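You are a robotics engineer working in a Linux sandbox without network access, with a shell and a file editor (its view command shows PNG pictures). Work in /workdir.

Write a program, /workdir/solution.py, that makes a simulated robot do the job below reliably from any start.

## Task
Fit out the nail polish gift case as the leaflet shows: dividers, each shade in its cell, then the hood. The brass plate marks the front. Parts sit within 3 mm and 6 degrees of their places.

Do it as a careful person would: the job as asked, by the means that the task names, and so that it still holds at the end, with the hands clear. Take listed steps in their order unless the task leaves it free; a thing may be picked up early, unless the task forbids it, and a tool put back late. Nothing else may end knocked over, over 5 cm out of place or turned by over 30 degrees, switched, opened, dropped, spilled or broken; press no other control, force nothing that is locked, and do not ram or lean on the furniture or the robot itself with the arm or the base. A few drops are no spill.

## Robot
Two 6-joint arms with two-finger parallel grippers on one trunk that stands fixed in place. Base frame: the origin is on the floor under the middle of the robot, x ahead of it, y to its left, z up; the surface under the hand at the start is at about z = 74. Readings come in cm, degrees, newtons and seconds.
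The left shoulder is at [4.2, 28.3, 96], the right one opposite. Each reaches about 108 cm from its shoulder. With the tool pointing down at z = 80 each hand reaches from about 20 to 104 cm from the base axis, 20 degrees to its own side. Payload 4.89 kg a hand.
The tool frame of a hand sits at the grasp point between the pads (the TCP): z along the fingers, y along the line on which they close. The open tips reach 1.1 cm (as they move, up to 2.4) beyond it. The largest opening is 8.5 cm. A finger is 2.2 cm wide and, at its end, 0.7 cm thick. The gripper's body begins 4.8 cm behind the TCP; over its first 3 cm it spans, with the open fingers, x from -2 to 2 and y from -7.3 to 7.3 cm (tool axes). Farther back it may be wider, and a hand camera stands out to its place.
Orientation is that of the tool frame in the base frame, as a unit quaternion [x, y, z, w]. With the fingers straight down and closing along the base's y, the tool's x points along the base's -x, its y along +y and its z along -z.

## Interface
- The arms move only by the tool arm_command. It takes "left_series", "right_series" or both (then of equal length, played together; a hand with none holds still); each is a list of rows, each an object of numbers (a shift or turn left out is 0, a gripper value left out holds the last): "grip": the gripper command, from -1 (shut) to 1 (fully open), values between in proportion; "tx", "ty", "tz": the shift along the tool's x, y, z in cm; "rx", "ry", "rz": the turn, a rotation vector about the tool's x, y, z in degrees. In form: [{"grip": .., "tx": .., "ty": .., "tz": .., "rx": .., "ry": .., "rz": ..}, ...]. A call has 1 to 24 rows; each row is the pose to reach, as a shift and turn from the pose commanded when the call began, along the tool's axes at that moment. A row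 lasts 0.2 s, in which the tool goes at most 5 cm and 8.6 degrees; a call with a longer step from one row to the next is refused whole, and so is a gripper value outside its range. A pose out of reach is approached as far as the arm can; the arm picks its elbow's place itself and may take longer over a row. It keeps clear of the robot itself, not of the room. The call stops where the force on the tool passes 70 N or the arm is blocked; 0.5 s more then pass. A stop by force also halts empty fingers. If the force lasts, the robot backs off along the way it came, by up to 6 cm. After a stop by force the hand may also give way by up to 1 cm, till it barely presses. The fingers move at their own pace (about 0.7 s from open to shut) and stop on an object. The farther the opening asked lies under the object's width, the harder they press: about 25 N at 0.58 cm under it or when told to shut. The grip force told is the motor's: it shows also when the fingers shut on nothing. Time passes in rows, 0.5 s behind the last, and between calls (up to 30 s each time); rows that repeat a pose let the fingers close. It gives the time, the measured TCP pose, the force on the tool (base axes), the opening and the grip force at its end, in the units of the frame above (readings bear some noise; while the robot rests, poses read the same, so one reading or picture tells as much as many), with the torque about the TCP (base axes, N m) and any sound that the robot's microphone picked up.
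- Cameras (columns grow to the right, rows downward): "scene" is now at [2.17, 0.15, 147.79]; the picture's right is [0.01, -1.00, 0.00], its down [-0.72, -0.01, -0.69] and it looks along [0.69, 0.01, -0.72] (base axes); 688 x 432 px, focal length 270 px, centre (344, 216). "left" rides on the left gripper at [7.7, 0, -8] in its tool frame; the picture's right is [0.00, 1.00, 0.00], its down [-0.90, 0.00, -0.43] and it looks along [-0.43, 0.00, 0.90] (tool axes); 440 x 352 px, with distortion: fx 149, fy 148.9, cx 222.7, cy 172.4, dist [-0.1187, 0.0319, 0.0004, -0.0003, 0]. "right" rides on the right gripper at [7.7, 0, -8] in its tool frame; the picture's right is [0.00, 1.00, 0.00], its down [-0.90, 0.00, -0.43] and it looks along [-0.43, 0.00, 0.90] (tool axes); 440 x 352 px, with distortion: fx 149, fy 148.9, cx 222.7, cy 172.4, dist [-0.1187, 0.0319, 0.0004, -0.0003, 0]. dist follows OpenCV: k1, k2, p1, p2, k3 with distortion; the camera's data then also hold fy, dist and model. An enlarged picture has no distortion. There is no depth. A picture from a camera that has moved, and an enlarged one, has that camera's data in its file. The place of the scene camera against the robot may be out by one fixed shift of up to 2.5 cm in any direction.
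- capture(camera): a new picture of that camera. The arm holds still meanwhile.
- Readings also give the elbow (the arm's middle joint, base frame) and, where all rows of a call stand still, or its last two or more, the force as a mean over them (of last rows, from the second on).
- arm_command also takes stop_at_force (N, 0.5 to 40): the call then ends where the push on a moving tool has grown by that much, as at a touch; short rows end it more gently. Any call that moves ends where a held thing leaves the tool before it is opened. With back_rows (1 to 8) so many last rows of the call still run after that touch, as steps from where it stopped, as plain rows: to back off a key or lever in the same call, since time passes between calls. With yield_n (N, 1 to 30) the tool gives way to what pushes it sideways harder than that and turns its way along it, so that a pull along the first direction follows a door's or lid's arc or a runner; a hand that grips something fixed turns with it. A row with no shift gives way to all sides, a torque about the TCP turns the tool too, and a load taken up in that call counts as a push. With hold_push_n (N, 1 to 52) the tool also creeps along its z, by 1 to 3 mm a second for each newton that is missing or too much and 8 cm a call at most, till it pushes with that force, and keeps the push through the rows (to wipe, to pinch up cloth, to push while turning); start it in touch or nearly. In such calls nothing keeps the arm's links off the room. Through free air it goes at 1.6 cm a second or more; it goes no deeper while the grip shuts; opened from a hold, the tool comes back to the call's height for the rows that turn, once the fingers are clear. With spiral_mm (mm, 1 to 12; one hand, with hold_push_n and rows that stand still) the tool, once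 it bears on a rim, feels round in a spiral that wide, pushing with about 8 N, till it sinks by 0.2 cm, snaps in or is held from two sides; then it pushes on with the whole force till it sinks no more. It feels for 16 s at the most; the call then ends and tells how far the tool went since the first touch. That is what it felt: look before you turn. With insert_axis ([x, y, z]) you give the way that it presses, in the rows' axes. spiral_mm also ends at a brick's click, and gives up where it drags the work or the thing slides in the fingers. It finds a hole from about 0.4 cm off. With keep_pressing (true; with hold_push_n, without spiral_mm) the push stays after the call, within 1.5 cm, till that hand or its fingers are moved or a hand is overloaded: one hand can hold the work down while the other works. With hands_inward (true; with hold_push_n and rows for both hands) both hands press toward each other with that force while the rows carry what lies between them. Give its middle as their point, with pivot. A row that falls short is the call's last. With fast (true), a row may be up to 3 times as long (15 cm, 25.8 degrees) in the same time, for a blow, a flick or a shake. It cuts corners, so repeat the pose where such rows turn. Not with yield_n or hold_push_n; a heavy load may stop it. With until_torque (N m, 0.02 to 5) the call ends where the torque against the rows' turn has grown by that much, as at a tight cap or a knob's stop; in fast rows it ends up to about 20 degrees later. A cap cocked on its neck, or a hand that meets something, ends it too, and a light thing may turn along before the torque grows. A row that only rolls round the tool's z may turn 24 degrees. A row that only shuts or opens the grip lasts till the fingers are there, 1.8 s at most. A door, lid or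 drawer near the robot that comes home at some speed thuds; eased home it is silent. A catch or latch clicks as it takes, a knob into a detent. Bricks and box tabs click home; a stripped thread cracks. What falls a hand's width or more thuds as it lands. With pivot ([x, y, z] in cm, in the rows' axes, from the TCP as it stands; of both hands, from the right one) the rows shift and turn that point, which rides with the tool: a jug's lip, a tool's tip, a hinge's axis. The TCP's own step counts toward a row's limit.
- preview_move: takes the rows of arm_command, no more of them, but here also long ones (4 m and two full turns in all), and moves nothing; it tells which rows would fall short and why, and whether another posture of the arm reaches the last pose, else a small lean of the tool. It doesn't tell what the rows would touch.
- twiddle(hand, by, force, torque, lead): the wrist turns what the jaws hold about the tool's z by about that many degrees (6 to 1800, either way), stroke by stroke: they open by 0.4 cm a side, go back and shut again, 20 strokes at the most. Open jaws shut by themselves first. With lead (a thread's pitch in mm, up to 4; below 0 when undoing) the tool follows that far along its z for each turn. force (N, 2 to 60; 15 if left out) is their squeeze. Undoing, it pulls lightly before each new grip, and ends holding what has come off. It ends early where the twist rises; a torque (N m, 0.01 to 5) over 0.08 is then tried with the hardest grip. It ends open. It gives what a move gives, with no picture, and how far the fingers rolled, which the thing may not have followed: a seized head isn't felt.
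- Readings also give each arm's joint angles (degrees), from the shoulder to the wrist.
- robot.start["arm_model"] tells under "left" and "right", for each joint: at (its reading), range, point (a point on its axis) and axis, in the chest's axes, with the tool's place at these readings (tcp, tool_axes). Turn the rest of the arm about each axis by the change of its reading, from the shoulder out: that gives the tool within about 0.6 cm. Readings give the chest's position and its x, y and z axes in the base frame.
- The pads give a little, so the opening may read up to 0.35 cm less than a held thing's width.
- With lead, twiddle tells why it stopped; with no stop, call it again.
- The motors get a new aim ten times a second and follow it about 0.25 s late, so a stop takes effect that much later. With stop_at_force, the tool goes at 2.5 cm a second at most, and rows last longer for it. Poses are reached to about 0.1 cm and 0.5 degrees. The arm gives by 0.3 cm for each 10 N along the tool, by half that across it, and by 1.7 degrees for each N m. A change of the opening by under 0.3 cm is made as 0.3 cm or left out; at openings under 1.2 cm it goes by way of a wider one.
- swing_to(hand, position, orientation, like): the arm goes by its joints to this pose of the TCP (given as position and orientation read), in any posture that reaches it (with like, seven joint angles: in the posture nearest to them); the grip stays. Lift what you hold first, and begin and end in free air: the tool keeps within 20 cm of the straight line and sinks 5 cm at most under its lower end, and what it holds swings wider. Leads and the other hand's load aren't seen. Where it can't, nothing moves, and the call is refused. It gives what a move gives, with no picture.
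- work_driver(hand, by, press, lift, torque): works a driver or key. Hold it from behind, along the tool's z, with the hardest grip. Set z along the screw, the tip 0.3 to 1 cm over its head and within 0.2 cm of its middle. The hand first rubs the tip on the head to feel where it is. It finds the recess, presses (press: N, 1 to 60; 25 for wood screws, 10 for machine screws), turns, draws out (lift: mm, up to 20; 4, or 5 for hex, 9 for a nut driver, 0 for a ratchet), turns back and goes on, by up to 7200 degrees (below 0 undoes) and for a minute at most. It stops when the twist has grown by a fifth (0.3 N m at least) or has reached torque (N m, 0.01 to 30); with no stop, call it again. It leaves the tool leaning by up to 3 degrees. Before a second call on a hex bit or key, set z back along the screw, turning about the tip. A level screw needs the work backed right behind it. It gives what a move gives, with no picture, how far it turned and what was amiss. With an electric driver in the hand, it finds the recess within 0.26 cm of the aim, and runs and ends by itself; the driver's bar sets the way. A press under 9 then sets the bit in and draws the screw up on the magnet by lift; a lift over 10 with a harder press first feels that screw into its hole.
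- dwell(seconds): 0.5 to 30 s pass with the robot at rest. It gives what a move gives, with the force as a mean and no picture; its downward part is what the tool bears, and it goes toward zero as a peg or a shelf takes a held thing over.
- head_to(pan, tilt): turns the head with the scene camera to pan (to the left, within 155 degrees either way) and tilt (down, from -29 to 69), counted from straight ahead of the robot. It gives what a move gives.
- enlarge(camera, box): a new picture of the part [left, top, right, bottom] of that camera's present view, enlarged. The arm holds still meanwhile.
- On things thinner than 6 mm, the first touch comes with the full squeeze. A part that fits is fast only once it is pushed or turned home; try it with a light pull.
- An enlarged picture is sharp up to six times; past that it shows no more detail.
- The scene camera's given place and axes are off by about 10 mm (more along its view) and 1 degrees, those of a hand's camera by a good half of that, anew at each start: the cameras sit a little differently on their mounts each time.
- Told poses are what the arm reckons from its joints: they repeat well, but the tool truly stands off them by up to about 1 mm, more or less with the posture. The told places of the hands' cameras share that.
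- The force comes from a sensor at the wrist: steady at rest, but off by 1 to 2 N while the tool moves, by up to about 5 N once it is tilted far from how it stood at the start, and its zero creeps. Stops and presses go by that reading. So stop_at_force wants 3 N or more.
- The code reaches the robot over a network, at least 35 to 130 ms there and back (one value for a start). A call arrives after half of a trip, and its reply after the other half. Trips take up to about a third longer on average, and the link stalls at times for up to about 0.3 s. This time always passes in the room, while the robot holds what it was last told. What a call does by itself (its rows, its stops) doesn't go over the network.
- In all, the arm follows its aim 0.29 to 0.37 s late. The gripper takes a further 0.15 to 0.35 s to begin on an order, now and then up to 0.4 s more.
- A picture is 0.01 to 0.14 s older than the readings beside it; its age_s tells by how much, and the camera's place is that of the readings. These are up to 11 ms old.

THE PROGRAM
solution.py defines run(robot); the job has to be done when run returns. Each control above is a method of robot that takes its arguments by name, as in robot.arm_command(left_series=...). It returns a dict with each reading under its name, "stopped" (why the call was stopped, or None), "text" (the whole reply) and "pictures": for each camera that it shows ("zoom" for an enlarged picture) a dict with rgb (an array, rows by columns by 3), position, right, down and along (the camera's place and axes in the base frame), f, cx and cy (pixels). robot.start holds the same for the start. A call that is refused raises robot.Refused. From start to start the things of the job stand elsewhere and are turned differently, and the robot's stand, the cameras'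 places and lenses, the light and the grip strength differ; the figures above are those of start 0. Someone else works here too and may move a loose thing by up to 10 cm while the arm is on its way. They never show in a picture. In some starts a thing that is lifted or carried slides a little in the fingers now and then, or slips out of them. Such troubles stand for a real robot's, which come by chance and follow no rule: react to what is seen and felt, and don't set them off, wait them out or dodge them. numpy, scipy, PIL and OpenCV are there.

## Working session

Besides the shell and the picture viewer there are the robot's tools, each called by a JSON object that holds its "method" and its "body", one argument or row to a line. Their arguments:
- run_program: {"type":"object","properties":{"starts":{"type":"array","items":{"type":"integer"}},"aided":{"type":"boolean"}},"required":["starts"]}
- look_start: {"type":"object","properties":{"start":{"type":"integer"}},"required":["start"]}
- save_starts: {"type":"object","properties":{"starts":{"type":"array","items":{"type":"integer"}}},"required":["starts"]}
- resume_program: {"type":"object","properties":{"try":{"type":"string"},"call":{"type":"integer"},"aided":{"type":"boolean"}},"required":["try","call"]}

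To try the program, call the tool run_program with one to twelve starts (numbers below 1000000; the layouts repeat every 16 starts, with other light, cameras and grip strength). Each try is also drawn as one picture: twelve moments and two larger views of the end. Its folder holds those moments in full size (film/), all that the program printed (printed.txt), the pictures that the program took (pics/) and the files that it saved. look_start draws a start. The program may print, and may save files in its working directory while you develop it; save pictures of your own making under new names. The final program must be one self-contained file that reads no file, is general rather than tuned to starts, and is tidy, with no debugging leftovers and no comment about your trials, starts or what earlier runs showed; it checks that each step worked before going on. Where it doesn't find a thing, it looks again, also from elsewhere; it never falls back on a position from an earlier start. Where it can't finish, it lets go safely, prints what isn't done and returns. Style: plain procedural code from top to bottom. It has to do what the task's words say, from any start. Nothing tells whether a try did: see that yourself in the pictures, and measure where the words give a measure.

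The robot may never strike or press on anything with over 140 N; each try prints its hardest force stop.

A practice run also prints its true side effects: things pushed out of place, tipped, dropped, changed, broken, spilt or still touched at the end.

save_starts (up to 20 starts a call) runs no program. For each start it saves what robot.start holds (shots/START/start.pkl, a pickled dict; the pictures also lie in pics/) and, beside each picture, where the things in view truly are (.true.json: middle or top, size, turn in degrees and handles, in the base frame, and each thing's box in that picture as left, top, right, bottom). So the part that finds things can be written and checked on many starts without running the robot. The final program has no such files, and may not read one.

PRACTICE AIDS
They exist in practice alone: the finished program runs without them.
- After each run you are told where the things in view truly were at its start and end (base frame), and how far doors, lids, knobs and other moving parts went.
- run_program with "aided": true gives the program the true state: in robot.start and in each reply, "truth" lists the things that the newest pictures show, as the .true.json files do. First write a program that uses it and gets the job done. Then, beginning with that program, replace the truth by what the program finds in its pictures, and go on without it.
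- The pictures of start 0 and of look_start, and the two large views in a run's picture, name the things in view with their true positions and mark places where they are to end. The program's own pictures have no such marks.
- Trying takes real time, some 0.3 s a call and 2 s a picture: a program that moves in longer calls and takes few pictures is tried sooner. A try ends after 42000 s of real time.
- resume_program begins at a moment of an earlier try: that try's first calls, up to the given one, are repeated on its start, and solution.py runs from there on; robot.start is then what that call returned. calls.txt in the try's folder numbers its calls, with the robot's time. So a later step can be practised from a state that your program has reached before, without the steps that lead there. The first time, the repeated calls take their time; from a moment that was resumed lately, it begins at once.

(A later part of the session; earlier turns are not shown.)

View /workdir/dev/a.png

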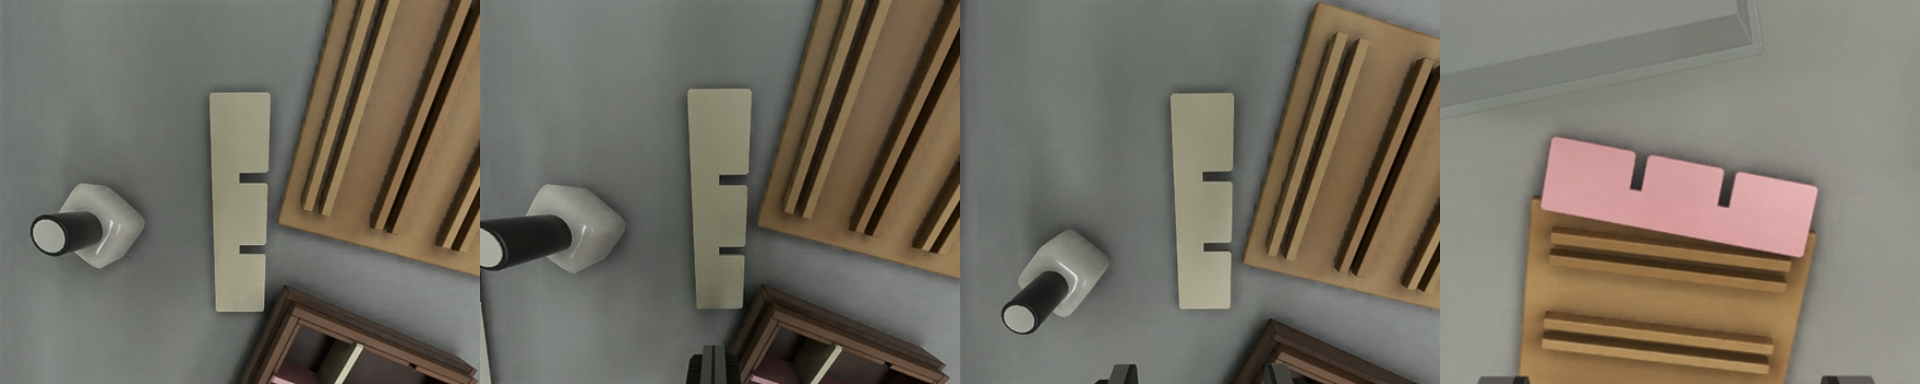

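```bash
cd /workdir/dev && wc -l src/*.py && cat src/a_base.py src/b_vision.py
```

```text
  325 src/a_base.py
  364 src/b_vision.py
  158 src/c_motion.py
  297 src/d_survey.py
  185 src/e_plan.py
  342 src/f_job.py
   95 src/z_dev.py
 1766 total
"""Fit out the nail polish gift case: the dividers, each shade in its cell, then the hood.

Lengths are in cm and angles in degrees. A pose is a 4 x 4 matrix; a thing's own frame lies in the
middle of its foot, with z up. The case's front, where the brass plate sits, faces along its -y.
"""
from itertools import product
from types import SimpleNamespace

import cv2
import numpy as np
from scipy.spatial.transform import Rotation

HANDS = ("right", "left")
UP = np.array([0.0, 0.0, 1.0])
job = SimpleNamespace()


class Setback(Exception):
    """A step did not work out; it may be tried again."""


# ------------------------------------------------------------------ geometry

def unit(v):
    return v / np.linalg.norm(v, axis=-1, keepdims=True)


def wrap(angle, period=360.0):
    return (angle + period / 2) % period - period / 2


def turn(rotvec):
    return cv2.Rodrigues(np.radians(np.asarray(rotvec, float)))[0]


def rotvec(R):
    return Rotation.from_matrix(R).as_rotvec(degrees=True)


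def pose(p=(0, 0, 0), R=np.eye(3)):
    T = np.eye(4)
    T[:3, :3], T[:3, 3] = R, p
    return T


def upright(x, y, z, yaw=0.0):
    return pose((x, y, z), turn(yaw * UP))


def inverse(T):
    return pose(-T[:3, :3].T @ T[:3, 3], T[:3, :3].T)


def apply(T, points):
    return np.asarray(points) @ T[:3, :3].T + T[:3, 3]


def raised(T, dz):
    return pose((0, 0, dz)) @ T


def backed(T, distance):
    return T @ pose((0, 0, -distance))


def yaw_of(T):
    return np.degrees(np.arctan2(-T[0, 1], T[1, 1]))


def bearing(direction):
    return np.degrees(np.arctan2(direction[1], direction[0]))


def distance_between(A, B):
    return np.linalg.norm(A[:3, 3] - B[:3, 3])


def angle_between(A, B):
    return np.degrees(np.arccos(np.clip((np.sum(A[:3, :3] * B[:3, :3]) - 1) / 2, -1, 1)))


def pointing_down(yaw, tilt=0.0):
    """A tool orientation with level closing line; a positive tilt lifts the camera's side."""
    return turn(yaw * UP) @ np.diag([-1.0, 1.0, -1.0]) @ turn([0, tilt, 0])


def grid(xs, ys, zs):
    return np.stack(np.meshgrid(xs, ys, zs, indexing="ij"), -1).reshape(-1, 3).astype(float)


def square(half, z):
    return np.array([[half, half, z], [-half, half, z], [-half, -half, z], [half, -half, z]])


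def circle(radius, z, count=24):
    a = np.arange(count) * 2 * np.pi / count
    return np.c_[radius * np.cos(a), radius * np.sin(a), np.full(count, z)]


def rounded_square(half, radius, z):
    rim = circle(radius, z, 8)
    return np.vstack([rim + corner for corner in square(half - radius, 0)])


def solid(x0, x1, y0, y1, z0, z1, rounding=0.0):
    return [(x0 + x1) / 2, (y0 + y1) / 2, (z0 + z1) / 2,
            abs(x1 - x0) / 2, abs(y1 - y0) / 2, abs(z1 - z0) / 2, rounding]


def gap(points, T, solids):
    """Distance of each point from the nearest of a thing's solids; below zero inside one."""
    d = np.abs(apply(inverse(T), points)[..., None, :] - solids[:, :3]) - solids[:, 3:6]
    dx, dy, dz = d[..., 0] + solids[:, 6], d[..., 1] + solids[:, 6], d[..., 2]
    flat = np.hypot(np.maximum(dx, 0), np.maximum(dy, 0)) + np.minimum(np.maximum(dx, dy), 0) - solids[:, 6]
    return (np.hypot(np.maximum(flat, 0), np.maximum(dz, 0)) + np.minimum(np.maximum(flat, dz), 0)).min(-1)


# ------------------------------------------------------------------ the parts

CASE_FLOOR, CASE_LEDGE, CASE_RIM = 0.6, 2.2, 3.2
GROOVE, CELL, CAP_DISC = 1.82, 3.65, 0.61
RACK_FLOOR, RACK_SLOTS = 0.6, (-6, -2, 2, 6)
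LEAFLET_LEAN = pose(R=turn([0, 30, 0]))
# The cells' shades, from the back row to the front one and from left to right.
SHADES = (("red", "orange", "yellow"), ("pink", "white", "green"), ("purple", "blue", "teal"))

# Hue and its tolerance, then the ranges of saturation and of brightness (the table's is 1).
PAINTS = {
    "red": (357, 11, 0.46, 2, 0.3, 9), "orange": (21, 9, 0.6, 2, 0.66, 9), "yellow": (49, 10, 0.42, 2, 0.6, 9),
    "pink": (338, 13, 0.2, 0.6, 0.7, 9), "white": (0, 999, -1, 0.14, 1.06, 9), "green": (122, 22, 0.28, 2, 0.3, 9),
    "purple": (273, 18, 0.3, 2, 0.3, 9), "blue": (228, 16, 0.35, 2, 0.3, 9), "teal": (180, 18, 0.35, 2, 0.3, 9),
    "rose": (354, 14, 0.16, 0.55, 0.5, 9), "cream": (38, 14, 0.1, 0.36, 0.66, 9), "wood": (22, 14, 0.22, 0.8, 0.1, 0.95),
    "brass": (45, 13, 0.34, 2, 0.3, 9), "black": (0, 999, -1, 0.45, -1, 0.42), "grey": (0, 999, -1, 0.14, 0.55, 1.3),
    "paper": (0, 999, -1, 0.17, 1.15, 9),
}

# The glossy rim of a dark shade mirrors the table, so its colour ends this far inside its outline.
RIMS = dict.fromkeys(("red", "orange", "green", "purple", "blue", "teal"), 0.065)

# Convex pieces that make up each outline, with their paint; None is the thing's own paint.
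PIECES = {
    "case": [(np.vstack([square(6.46, 0), square(6.46, 2.2)]), None),
             (np.vstack([square(6.08, 1), square(6.08, 3.16)]), None)],
    "divider": [(np.vstack([grid([-5.5, 5.5], [-0.2, 0.2], [0.15, 2.85]),
                            grid([-5.43, 5.43], [-0.195, 0.195], [0.01, 2.99])]), None)],
    "bottle": [(np.vstack([rounded_square(1.35, 0.48, 0), rounded_square(1.5, 0.48, 0.18),
                           rounded_square(1.5, 0.48, 3.29), rounded_square(1.24, 0.48, 3.74)]), None),
               (np.vstack([circle(0.777, 3.8), circle(0.73, 7.45)]), "black")],
    "hood": [(np.vstack([square(6.44, 0), square(6.44, 6.8)]), "glass"),
             (np.vstack([circle(1.2, 6.83), circle(1.2, 6.93)]), None),
             (np.vstack([circle(1.09, 7.1), circle(1.09, 8.7)]), None)],
    "leaflet": [(apply(LEAFLET_LEAN, grid([0], [-21.15, 21.15], [0.2, 30.4])), None)],
}
PIECES["knob"] = PIECES["hood"][1:]
PIECES["face"] = [(grid([-5.5, 5.5], [-0.2], [0, 3]), None)]

SOLIDS = {kind: np.array(solids) for kind, solids in {
    "case": [solid(-6.46, 6.46, -6.46, 6.46, 0, CASE_FLOOR),
             solid(-6.46, 6.46, 5.28, 6.2, 0, CASE_RIM), solid(-6.46, 6.46, -5.28, -6.2, 0, CASE_RIM),
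             solid(5.28, 6.2, -6.46, 6.46, 0, CASE_RIM), solid(-5.28, -6.2, -6.46, 6.46, 0, CASE_RIM)],
    "divider": [solid(-5.5, 5.5, -0.2, 0.2, 0, 3)],
    "bottle": [solid(-1.5, 1.5, -1.5, 1.5, 0, 3.7, 0.48), solid(-0.78, 0.78, -0.78, 0.78, 3.7, 7.5, 0.78)],
    "hood": [solid(-6.44, 6.44, -6.44, 6.44, 0, 6.8), solid(-1.1, 1.1, -1.1, 1.1, 6.8, 8.8, 1.1)],
    "rack": [solid(-6, 6, -8.6, 8.6, 0, RACK_FLOOR)] + [solid(-4.8, 4.8, y - 0.75, y + 0.75, 0, 1.3) for y in RACK_SLOTS],
    "leaflet": [solid(-1, 25, -22.5, 22.5, -2, 31.5)],
}.items()}

# Points at which a thing shows a paint (weight above zero) or does not (below zero).
PROBES = {
    "case": [(np.vstack([grid([-5.8, 5.8], np.linspace(-5.8, 5.8, 7), [1.2, 3.2]),
                         grid(np.linspace(-5.8, 5.8, 7), [-5.8, 5.8], [1.2, 3.2])]), None, 1.0),
             (np.vstack([grid([-7.8, 7.8], np.linspace(-6, 6, 4), [0, 3.2]),
                         grid(np.linspace(-6, 6, 4), [-7.8, 7.8], [0, 3.2])]), None, -0.8)],
    "divider": [(grid([-5, -3.8, -2.6, -1, 0, 1, 2.6, 3.8, 5], [0], [1.3, 2.1, 2.9]), None, 1.0),
                (grid([-6.3, 6.3], [0], [1.3, 2.9]), None, -0.6),
                (grid([-4, 0, 4], [-0.6, 0.6], [3.1]), None, -0.5)],
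    "fallen divider": [(grid([-5, -3.5, -0.8, 0.8, 3.5, 5], [-1, 0, 1], [0.4]), None, 1.0),
                       (grid([-6.4, 6.4], [-1, 1], [0.4]), None, -0.6),
                       (grid([-4, 0, 4], [-2.3, 2.3], [0.4]), None, -0.4)],
    "bottle": [(np.vstack([grid([-1.15, 1.15], [0.3], [0.8, 1.9, 3]),
                           grid([-0.6, 0, 0.6], [1.1], [0.8, 1.9, 3])]), None, 1.0),
               (grid([-0.4, 0, 0.4], [0.6], [4.6, 5.6, 6.6]), "black", 0.8),
               (grid([-2.6, 2.6], [0], [0.8, 1.9, 3]), None, -0.6)],
    "fallen bottle": [(grid([-1.2, -0.1, 1], [-0.9, 0, 0.9], [2.9]), None, 1.0),
                      (grid([3.4, 4.3, 5.2], [-0.3, 0.3], [1.8]), "black", 0.85),
                      (np.vstack([grid([-1, 1], [-3.2, 3.2], [1.5]), grid([-3.6], [-1, 1], [1.5])]), None, -0.6)],
    "hood": [(np.vstack([circle(0.75, 8.7, 6), circle(0.75, 7.4, 6)]), None, 1.0),
             (circle(2.6, 7.6, 12), "grey", 0.9), (grid([-0.3, 0.3], [-1.6, -2.4], [8.7]), "black", -0.8)],
    "leaflet": [(apply(LEAFLET_LEAN, np.vstack([grid([0], [-20.2, 20.2], np.linspace(1, 29, 8)),
                                                grid([0], np.linspace(-19, 19, 10), [1, 29.7])])), None, 1.0),
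                (apply(LEAFLET_LEAN, np.vstack([grid([0], [-22.5, 22.5], np.linspace(1, 29, 8)),
                                                grid([0], np.linspace(-19, 19, 10), [-1.2, 31.8])])), None, -0.9)],
}


def add_thing(name, kind, paint, home=None):
    """A new record of a thing; its home is its place in the case as the leaflet shows it."""
    job.things[name] = SimpleNamespace(name=name, kind=kind, paint=paint, home=home, T=None, seat=None, hand=None, grip=None,
                                       astray=False, not_at=[], plan=None, failed=[], misses=0)
    return job.things[name]


def pose_of(thing):
    """Where a thing is: in a hand, in its seat in the case, or on its own; None if unknown."""
    if thing.hand:
        return tool(thing.hand) @ inverse(thing.grip)
    if thing.seat is not None:
        return job.case.T @ thing.seat
    return thing.T


def fallen(T):
    return bool(T[2, 2] < 0.9)


def middle_of(thing):
    return SOLIDS[thing.kind][0, :3]


def obstacles(skip=()):
    """The pose and solids of every known thing that no hand holds."""
    found, skipped = [], [thing.name for thing in skip]
    for thing in job.things.values():
        if thing.name not in skipped and not thing.hand and pose_of(thing) is not None:
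            T = pose_of(thing)
            found.append((T @ LEAFLET_LEAN if thing.kind == "leaflet" else T, SOLIDS[thing.kind]))
    return found


def held_by(hand):
    return next((thing for thing in job.things.values() if thing.hand == hand), None)


# ------------------------------------------------------------------ the robot's body

OPEN_WIDTH = 8.5
LONGEST_SPAN = 80.9
ROLL_LIMIT = 166.0
CAMERA_PLACE = pose((7.6, 0, -8), turn([0, -25.6, 0]) @ turn([0, 0, 90]))


def call(control, **arguments):
    """Use one of the robot's controls and keep its readings."""
    try:
        reply = getattr(job.robot, control)(**arguments)
    except job.robot.Refused as refusal:
        raise Setback(f"{control} was refused: {refusal}") from refusal
    job.reading.update(reply)
    return reply


def tool(hand):
    reading = job.reading
    return pose(reading[hand + "_position"], Rotation.from_quat(reading[hand + "_orientation"]).as_matrix())


def other(hand):
    return HANDS[1 - HANDS.index(hand)]


def opening(hand):
    return job.reading[hand + "_width"]


def fingertip(width):
    """How far the fingertips reach beyond the TCP at this opening."""
    return 2.4 - 5.7 + np.sqrt(5.7 ** 2 - (width / 2 - 0.6) ** 2)


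def hand_solids(width):
    """The hand as boxes in the tool frame; the first four are the ends of the fingers."""
    tip, y = fingertip(width), width / 2
    rows = [(1.1, y, y + 0.8, tip - 2.4, tip), (1.1, y, y + 1.35, tip - 4.0, tip - 2.4),
            (1.9, y + 0.2, y + 2.7, tip - 5.8, tip - 4.0), (2.0, y, 5.2 + y / 2, -8.0, tip - 5.8)]
    boxes = [solid(-x, x, side * y0, side * y1, z0, z1) for x, y0, y1, z0, z1 in rows for side in (1, -1)]
    return np.array(boxes + [solid(-2, 2, -3, 3, -8, -4.8), solid(-3.2, 3.2, -6.8, 6.8, -11, -6.6),
                             solid(-4.2, 4.2, -4.2, 4.2, -19, -11), solid(3, 10.8, -2.4, 2.4, -12.5, -7.0)])


def hand_skin(width):
    """Points on the hand's surface, and the room that each should keep from other things."""
    width = round(width, 1)
    if width not in job.skins:
        points, room = [], []
        for i, box in enumerate(hand_solids(width)):
            spacing = 0.6 if i < 4 else 1.4
            inner = grid(*[np.linspace(-1, 1, int(2 * half / spacing) + 2) for half in box[3:6]])
            inner = inner[np.abs(inner).max(1) > 0.999]
            points.append(box[:3] + inner * box[3:6])
            room.append(np.full(len(inner), 0.15 if i < 4 else 0.6))
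        job.skins[width] = np.vstack(points), np.concatenate(room)
    return job.skins[width]


def arm_shape(hand, T):
    """The distance from shoulder to wrist, the arm's heading, the wrist's roll and the wrist's joints."""
    side = 1 if hand == "right" else -1
    x, z = T[:3, 0], T[:3, 2]
    centre = T[:3, 3] - 24.2 * z
    reach = centre - job.shoulder[hand]
    heading = np.arctan2(reach[1], reach[0]) - side * np.arcsin(min(1.0, 13.4 / np.hypot(*reach[:2])))
    across = np.array([-np.sin(heading), np.cos(heading), 0.0])
    out = unit(np.cross(z, across))
    joints = np.array([centre, centre - 10 * out, centre - 10 * out - side * 13.4 * across])
    roll = np.arctan2(np.cross(out, x) @ z, -out @ x)
    return np.linalg.norm(joints[2] - job.shoulder[hand]), np.degrees(heading), np.degrees(roll), joints


def reachable(hand, T):
    span, _, roll, _ = arm_shape(hand, T)
    return 30 < span < LONGEST_SPAN and abs(roll) < ROLL_LIMIT


def clearance(hand, T, width, others):
    """The room to spare between hand and wrist at this pose, and the table and the other things."""
    skin, room = hand_skin(width)
    points = np.vstack([apply(T, skin), arm_shape(hand, T)[3]])
    room = np.r_[room, 8.0, 8.0, 8.0]
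    least = (points[:, 2] - job.table - room).min()
    for place, solids in others:
        size = np.linalg.norm(np.abs(solids[:, :3]) + solids[:, 3:6], axis=1).max()
        near = np.linalg.norm(points - place[:3, 3], axis=1) - room < size + 2
        if near.any():
            least = min(least, (gap(points[near], place, solids) - room[near]).min())
    return least


# ------------------------------------------------------------------ pictures

def eye(view):
    return view.told @ job.mount[view.camera]


def project(view, points, camera_pose=None):
    """Pixel places and depths of points."""
    q = apply(inverse(eye(view) if camera_pose is None else camera_pose), points)
    depth = np.maximum(q[..., 2], 0.1)
    x, y = q[..., 0] / depth, q[..., 1] / depth
    k1, k2, p1, p2, k3 = view.dist
    r2 = x * x + y * y
    bend = 1 + r2 * (k1 + r2 * (k2 + r2 * k3))
    flat = np.stack([x * bend + 2 * p1 * x * y + p2 * (r2 + 2 * x * x),
                     y * bend + 2 * p2 * x * y + p1 * (r2 + 2 * y * y)], -1)
    return flat * view.focal + view.centre, depth


def on_plane(view, pixels, z):
    """The points at height z that these pixels show."""
    flat = (np.asarray(pixels, float) - view.centre) / view.focal
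    flat = cv2.undistortPoints(flat.reshape(-1, 1, 2), np.eye(3), view.dist).reshape(-1, 2)
    camera = eye(view)
    rays = np.c_[flat, np.ones(len(flat))] @ camera[:3, :3].T
    return camera[:3, 3] + rays * ((z - camera[2, 3]) / np.minimum(rays[:, 2:], -1e-3))
< truncated lines 363-415 >
... box=[int(round(v)) for v in (*low, *high)])
    return make_view(reply["pictures"]["zoom"], camera)


def corners(thing, T=None):
    return apply(pose_of(thing) if T is None else T, np.vstack([piece for piece, _ in PIECES[thing.kind]]))


def likeness(view, paint):
    """For each pixel, from 0 to 1, how well it matches a paint."""
    if paint not in view.maps:
        hue, spread, s0, s1, v0, v1 = PAINTS[paint]
        h, s, v = np.moveaxis(view.hsv, -1, 0)
        margins = [(spread - np.abs(wrap(h - hue))) / 6, (s - s0) / 0.1, (s1 - s) / 0.1, (v - v0) / 0.14, (v1 - v) / 0.14]
        view.maps[paint] = np.prod([np.clip(0.5 + m, 0, 1) for m in margins], axis=0).astype(np.float32)
    return view.maps[paint]


def hidden(view, points, thing):
    """Which points the hand or another thing hides from this camera."""
    camera = eye(view)[:3, 3]
    rays = points[:, None] + unit(camera - points)[:, None] * np.arange(0.35, 11, 0.4)[:, None]
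    blockers = obstacles(skip=(thing, job.hood, job.leaflet, job.rack))
    covered = np.zeros(len(points), bool)
    if view.tool is not None:
        load = held_by(view.camera)
        if load and load is not thing and load is not job.hood:
            blockers.append((view.tool @ inverse(load.grip), SOLIDS[load.kind]))
        near = camera + unit(points - camera)[:, None] * np.arange(4, 15, 0.5)[:, None]
        ahead = np.arange(4, 15, 0.5) < np.linalg.norm(points - camera, axis=1)[:, None]
        covered |= ((gap(near, view.tool, hand_solids(view.width)[:-1]) < 0.08) & ahead).any(1)
    low, high = rays.min((0, 1)) - 12, rays.max((0, 1)) + 12
    for place, solids in blockers:
        if np.all((place[:3, 3] > low) & (place[:3, 3] < high)):
            covered |= (gap(rays, place, solids) < 0.1).any(1)
    return covered


# ------------------------------------------------------------------ finding things

# How things may rest: the spacing of the spots and the yaws to try, and the thing's pose on such a spot.
# Yaw None faces the camera.
STANCES = {
    "case": (1.0, range(0, 90, 8), pose()), "divider": (0.25, range(0, 180, 4), pose()),
    "bottle": (0.4, (None,), pose()), "hood": (0.4, (None,), pose()), "leaflet": (1.0, range(-24, 25, 4), pose()),
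    "fallen bottle": (0.4, range(0, 360, 12), pose((-1.87, 0, 1.5), turn([0, 90, 0]) @ turn([0, 0, 180]))),
    "fallen divider": (0.35, range(0, 180, 5), pose((0, -1.5, 0.2), turn([-90, 0, 0]))),
}

# The height of a fallen part's middle and its roll: flat on the table, then on a rounded edge or on the rack.
RESTS = {"bottle": [(1.5, 0), (1.92, 45)],
         "divider": [(0.2, 0), (0.5, 10), (0.5, -10), (1.25, 20), (1.25, -20), (1.0, 0), (1.5, 0)]}


def scan(view, stance, paint, spots, yaw):
    """How much the picture looks as if a thing of this paint rested on each spot."""
    toward = eye(view)[:3, 3] - spots
    a = np.arctan2(-toward[:, :1], toward[:, 1:2]) if yaw is None else np.full((1, 1), np.radians(yaw))
    score = np.ones(len(spots))
    for points, own_paint, weight in PROBES[stance]:
        x, y, z = points.T
        offsets = np.stack([np.cos(a) * x - np.sin(a) * y, np.sin(a) * x + np.cos(a) * y, 0 * a + z], -1)
        match = sample(likeness(view, own_paint or paint), project(view, spots[:, None] + offsets)[0]).mean(1)
        score *= 1 - abs(weight) * (1 - match if weight > 0 else match)
    return score


def best_spot(view, thing, stance, spots):
    """The best score and pose of a thing among the spots that are in the picture."""
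    _, yaws, rest = STANCES[stance]
    middles = spots + PROBES[stance][0][0][:, 2].mean() * UP
    pixels = project(view, middles)[0]
    keep = in_picture(view, pixels)
    if len(yaws) > 20:
        keep &= sample(likeness(view, thing.paint), pixels) > 0.2
    if thing.kind == "divider" and keep.any():
        keep[keep] = ~hidden(view, middles[keep], thing)
    spots = spots[keep]
    if not len(spots):
        return 0.0, None
    table = np.array([scan(view, stance, thing.paint, spots, yaw) for yaw in yaws])
    scores = table.max(0)
    i = scores.argmax()
    top = (scores >= 0.95 * scores[i]) & (np.linalg.norm(spots - spots[i], axis=1) < 1.6)
    return scores[i], upright(*spots[top].mean(0), yaws[table[:, i].argmax()] or 0.0) @ rest


def inner_edges(kind, camera):
    """Edges within a thing's outline: their ends, a step toward the side that shows the paint, and the paint."""
    if kind == "bottle":
        disc = circle(CAP_DISC, 7.46, 12) if camera[2] > 9 else []
        return [(a, b, -0.2 * a * [1, 1, 0], "disc") for a, b in zip(disc, np.roll(disc, 1, 0))]
    edges = []
    for quarter in range(4):
        side = upright(0, 0, 0, 90 * quarter)
        outward = side[:3, 0]
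        if kind == "case" and np.linalg.norm(camera) < 50:
            for y in (-CELL, 0, CELL):
                edges.append((*apply(side, [[5.3, y - 1.3, 3.15], [5.3, y + 1.3, 3.15]]), 0.2 * outward, "brink"))
                edges.append((*apply(side, [[5.58, y - 1.3, 3.17], [5.58, y + 1.3, 3.17]]), 0.2 * outward, "seam"))
            if 0 < unit(camera - 6.46 * outward) @ outward < 0.1:
                edges.append((*apply(side, [[6.46, -6.2, 2.2], [6.46, 6.2, 2.2]]), -0.2 * outward, "own"))
        if kind == "hood" and camera @ outward < 4.5:
            edges.append((*apply(side, [[6.16, -6, 6.3], [6.16, 6, 6.3]]), -0.2 * UP, "glass"))
            edges.append((*apply(side, [[6.16, -6, 0], [6.16, 6, 0]]), 0.2 * UP, "glass"))
    return edges


def mirrors(camera, a, b):
    """Whether an edge bounds a wall of the case that is seen at so flat an angle that it mirrors the table."""
    walls = [axis for axis in (0, 1) if a[axis] == b[axis] and min(a[2], b[2]) < 2]
    return any(0 < unit(camera - (a + b) / 2)[axis] * np.sign(a[axis]) < 0.07 for axis in walls)


def outline(view, thing, T):
    """Points along the thing's visible edges: their places in its frame, outward normals and paints."""
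    pieces, camera = PIECES[thing.kind], apply(inverse(T), eye(view)[:3, 3])
    shapes = [project(view, apply(T, vertices))[0].astype(np.float32) for vertices, _ in pieces]
    hulls = [cv2.convexHull(shape, returnPoints=False)[:, 0] for shape in shapes]
    edges = [(v[i], v[j], 0.1 * (v.mean(0) - (v[i] + v[j]) / 2), paint or thing.paint, k)
             for k, (v, paint) in enumerate(pieces) for i, j in zip(hulls[k], np.roll(hulls[k], -1))
             if not (thing.kind == "case" and mirrors(camera, v[i], v[j]))]
    edges += [(*edge, -1) for edge in inner_edges(thing.kind, camera)]
    first, last, inward, paints, piece = map(np.array, zip(*edges))
    along = project(view, apply(T, last))[0] - project(view, apply(T, first))[0]
    length = np.minimum(np.linalg.norm(along, axis=1), 1500) + 1e-6
    if thing.kind in ("divider", "face"):
        # Only a lying divider's ends show how it is rolled, so they count for more.
        length *= np.where(fallen(T) & (np.abs(last - first)[:, 0] < 1), 4, 1.33)
    marks = np.arange(1.5, length.sum(), 4.0)
    which = np.searchsorted(np.cumsum(length), marks)
    points = last[which] + ((np.cumsum(length)[which] - marks) / length[which])[:, None] * (first - last)[which]
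    pixels = project(view, apply(T, points))[0]
    normals = unit(along[which] @ [[0, -1], [1, 0]])
    normals *= np.sign(np.sum(normals * (pixels - project(view, apply(T, points + inward[which]))[0]), axis=1))[:, None]
    keep = in_picture(view, pixels, 5)
    for k, (_, paint) in enumerate(pieces):
        if paint != "glass":
            covered = [cv2.pointPolygonTest(shapes[k][hulls[k]], tuple(pixel), True) > -0.5 for pixel in pixels]
            keep &= ~np.array(covered, bool) | (piece[which] == k) | ((piece[which] < 0) & (thing.kind != "hood"))
    if keep.any():
        keep[keep] = ~hidden(view, apply(T, points[keep]), thing)
    return points[keep], normals[keep], paints[which][keep]


def crisp(view, thing, T, points):
    """Which outline points are sharp; a dark bottle's wall, seen at a flat angle, fades into the table."""
    slant = unit(apply(inverse(T), eye(view)[:3, 3]) - points)[:, :2] * np.sign(points[:, :2])
    fading = ((np.abs(points[:, :2]) > 1.2) & (slant > 0) & (slant < 0.5)).any(1)
    return ~fading | (thing.paint not in RIMS)


def edge_scores(view, thing, paint, lines, rgb):
    """Along lines across an edge: how sharply the picture changes, and how well that suits the edge's paint."""
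    light = rgb.mean(2)
    strength = np.linalg.norm(rgb[:, 7:-5] - rgb[:, 5:-7], axis=2)
    if paint == "glass":
        strength = np.maximum(light[:, 7:-5] - light[:, 5:-7], 0)
        return strength, 3 * np.minimum(strength, np.clip(light[:, 10:-2] - light[:, 2:-10], 0, 0.06))
    match = sample(likeness(view, paint if paint in PAINTS else thing.paint), lines)
    inside, outside = np.maximum(match[:, :-12], match[:, 3:-9]), match[:, 12:]
    if paint == "seam":
        strength = np.maximum(np.minimum(light[:, 2:-10], light[:, 10:-2]) - light[:, 6:-6], 0)
        return strength, 1.5 * strength * inside
    if paint == "brink":
        outside = outside * np.clip(4 * light[:, 12:] / (light[:, :-12] + 0.01) - 2.8, 0, 1)
    if paint == "disc":
        inside = outside = np.clip(4 * rgb[:, 10:-2].max(2) / (rgb[:, 2:-10].max(2) + 0.01) - 2, 0, 1)
        inside = 1 - inside
    return strength, strength * (0.1 + inside) * (1.1 - outside)


def edge_marks(view, thing, T, window):
    """Look across the expected outline, up to `window` cm each way, for the edges in the picture."""
    points, normals, paints = outline(view, thing, T)
    if len(points) < 12:
        return None
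    pixels, depth = project(view, apply(T, points))
    reach = np.ceil(max((window + RIMS.get(thing.paint, 0.0)) * view.focal[0] / depth.mean(), 2.0))
    steps = np.arange(-reach - 3, reach + 3.1, 0.5)
    lines = pixels[:, None] + steps[:, None] * normals[:, None]
    tangents = (normals @ [[0, 1], [-1, 0]])[:, None]
    rgb = np.mean([sample(view.rgb, lines + side * tangents) for side in (-2, 0, 2)], axis=0)
    strength, score = np.zeros((2, len(points), len(steps) - 12), np.float32)
    for paint in set(paints):
        rows = paints == paint
        strength[rows], score[rows] = edge_scores(view, thing, paint, lines[rows], rgb[rows])
    rows, last = np.arange(len(points)), score.shape[1] - 2
    k = np.clip((score * (1 - 0.5 * (steps[6:-6] / reach) ** 2)).argmax(1), 1, last)
    for _ in range(3):
        k = np.clip(k + (strength[rows, k + 1] > strength[rows, k]) - (strength[rows, k - 1] > strength[rows, k]), 1, last)
    before, peak, after = strength[rows, k - 1], strength[rows, k], strength[rows, k + 1]
    k = k + np.clip(0.5 * (before - after) / np.minimum(before - 2 * peak + after, -1e-9), -1, 1)
    scale = depth / view.focal[0]
    shift = k / 2 - reach + np.array([RIMS.get(paint, 0.0) for paint in paints]) / scale
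    found = score.max(1) > 0.018
    if found.sum() < 10:
        return None
    return SimpleNamespace(view=view, points=points[found], normals=normals[found], expected=len(points),
                           pixels=(pixels + shift[:, None] * normals)[found], scale=scale[found],
                           votes=np.clip((score[found] - 0.015) / 0.07, 0, 1), column=k[found],
                           crisp=crisp(view, thing, T, points[found]))


def misfit(marks, T, mount=None):
    """How far, in cm, the thing's outline at pose T lies from each edge mark."""
    camera = None if mount is None else marks.view.told @ mount
    return np.sum((project(marks.view, apply(T, marks.points), camera)[0] - marks.pixels) * marks.normals, 1) * marks.scale


def support(marks, T, mount=None):
    """The share of the outline that has an edge right on it."""
    return np.sum(np.abs(misfit(marks, T, mount)) < np.maximum(0.04, 0.8 * marks.scale)) / marks.expected


def slopes(errors, x):
    r = errors(x)
    return r, np.stack([(errors(x + 1e-3 * e) - r) / 1e-3 for e in np.eye(len(x))], 1)


def solve(errors, x, spread, tolerance, trust):
    """Robust least squares; x is drawn toward zero as a guess with this spread."""
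    for _ in range(4):
        r, J = slopes(errors, x)
        weight = trust / len(r) / (1 + (r / tolerance) ** 2) ** 1.5
        x = x - np.linalg.solve(J.T @ (weight[:, None] * J) + np.diag(1 / spread ** 2), J.T @ (weight * r) + x / spread ** 2)
    return x


def vote(marks, errors, x, spread, window):
    """Among many changes of x, ever closer round the best ones, the one that lays the outline on most edges."""
    r, J = slopes(errors, x)
    scatter = np.minimum(spread, 0.5 * window / (np.percentile(np.abs(J), 90, axis=0) + 1e-6))
    chance = np.random.default_rng(0)
    best = np.zeros((1, 6))
    for level in (1.0, 0.4, 0.2, 0.1, 0.05):
        trials = np.vstack([best, chance.choice(best, 700) + chance.normal(size=(700, 6)) * scatter * level])
        pooled = cv2.dilate(marks.votes, np.ones((1, 2 * int(0.5 * level * window / marks.scale.mean()) + 1), np.uint8))
        columns = np.clip(marks.column + 2 * (r + trials @ J.T) / marks.scale + 0.5, 0, pooled.shape[1] - 1).astype(int)
        total = pooled[np.arange(len(r)), columns].mean(1) - 0.004 * np.sum(((x + trials) / spread) ** 2, axis=1)
        best = trials[np.argsort(-total)[:40]]
    return x + best[0]


def nudged(T, frame, x):
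    """T after a shift and a turn given in another frame."""
    return frame @ pose(x[:3], turn(x[3:6])) @ inverse(frame) @ T


STANDING = np.array([2, 2, 0.03, 0.05, 0.05, 20])
LEANING = np.array([2, 2, 0.05, 2, 1.5, 20])
KNOB = SimpleNamespace(name="hood", kind="knob", paint="brass")


def refine(view, thing, T, window, spread=STANDING, frame=None):
    """Fit the thing's outline to the picture, beginning near T; gives the outline's support and the pose."""
    frame = pose(T[:3, 3]) if frame is None else frame
    x, spread = np.zeros(6), np.asarray(spread, float)
    for width in (window, 0.45 * window, 0.11, 0.08):
        marks = edge_marks(view, thing, nudged(T, frame, x), width)
        if marks is None:
            return 0.0, T

        def errors(x):
            return misfit(marks, nudged(T, frame, x))

        if width > 0.11:
            x = vote(marks, errors, x, spread, width)
        else:
            x = solve(lambda x: errors(x) * marks.crisp, x, spread, 0.3 * width, 6e4)
    return support(marks, nudged(T, frame, x)), nudged(T, frame, x)


def best_fit(fits):
    return max(fits, key=lambda fit: fit[0])


def refine_any_yaw(view, thing, T, window, spread=STANDING):
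    """As refine, for a square thing whose yaw is not known."""
    if thing.kind == "hood":
        T = refine(view, KNOB, T, window, spread * [1, 1, 1, 1, 1, 1e-3])[1]
        return best_fit(refine(view, thing, T @ upright(0, 0, 0, yaw), 0.7, np.minimum(spread, [0.1, 0.1, 9, 9, 9, 20]),
                               pose(T[:3, 3])) for yaw in range(0, 90, 9))
    return best_fit(refine(view, thing, T @ upright(0, 0, 0, yaw), window, spread) for yaw in (0, 30, 60))
```

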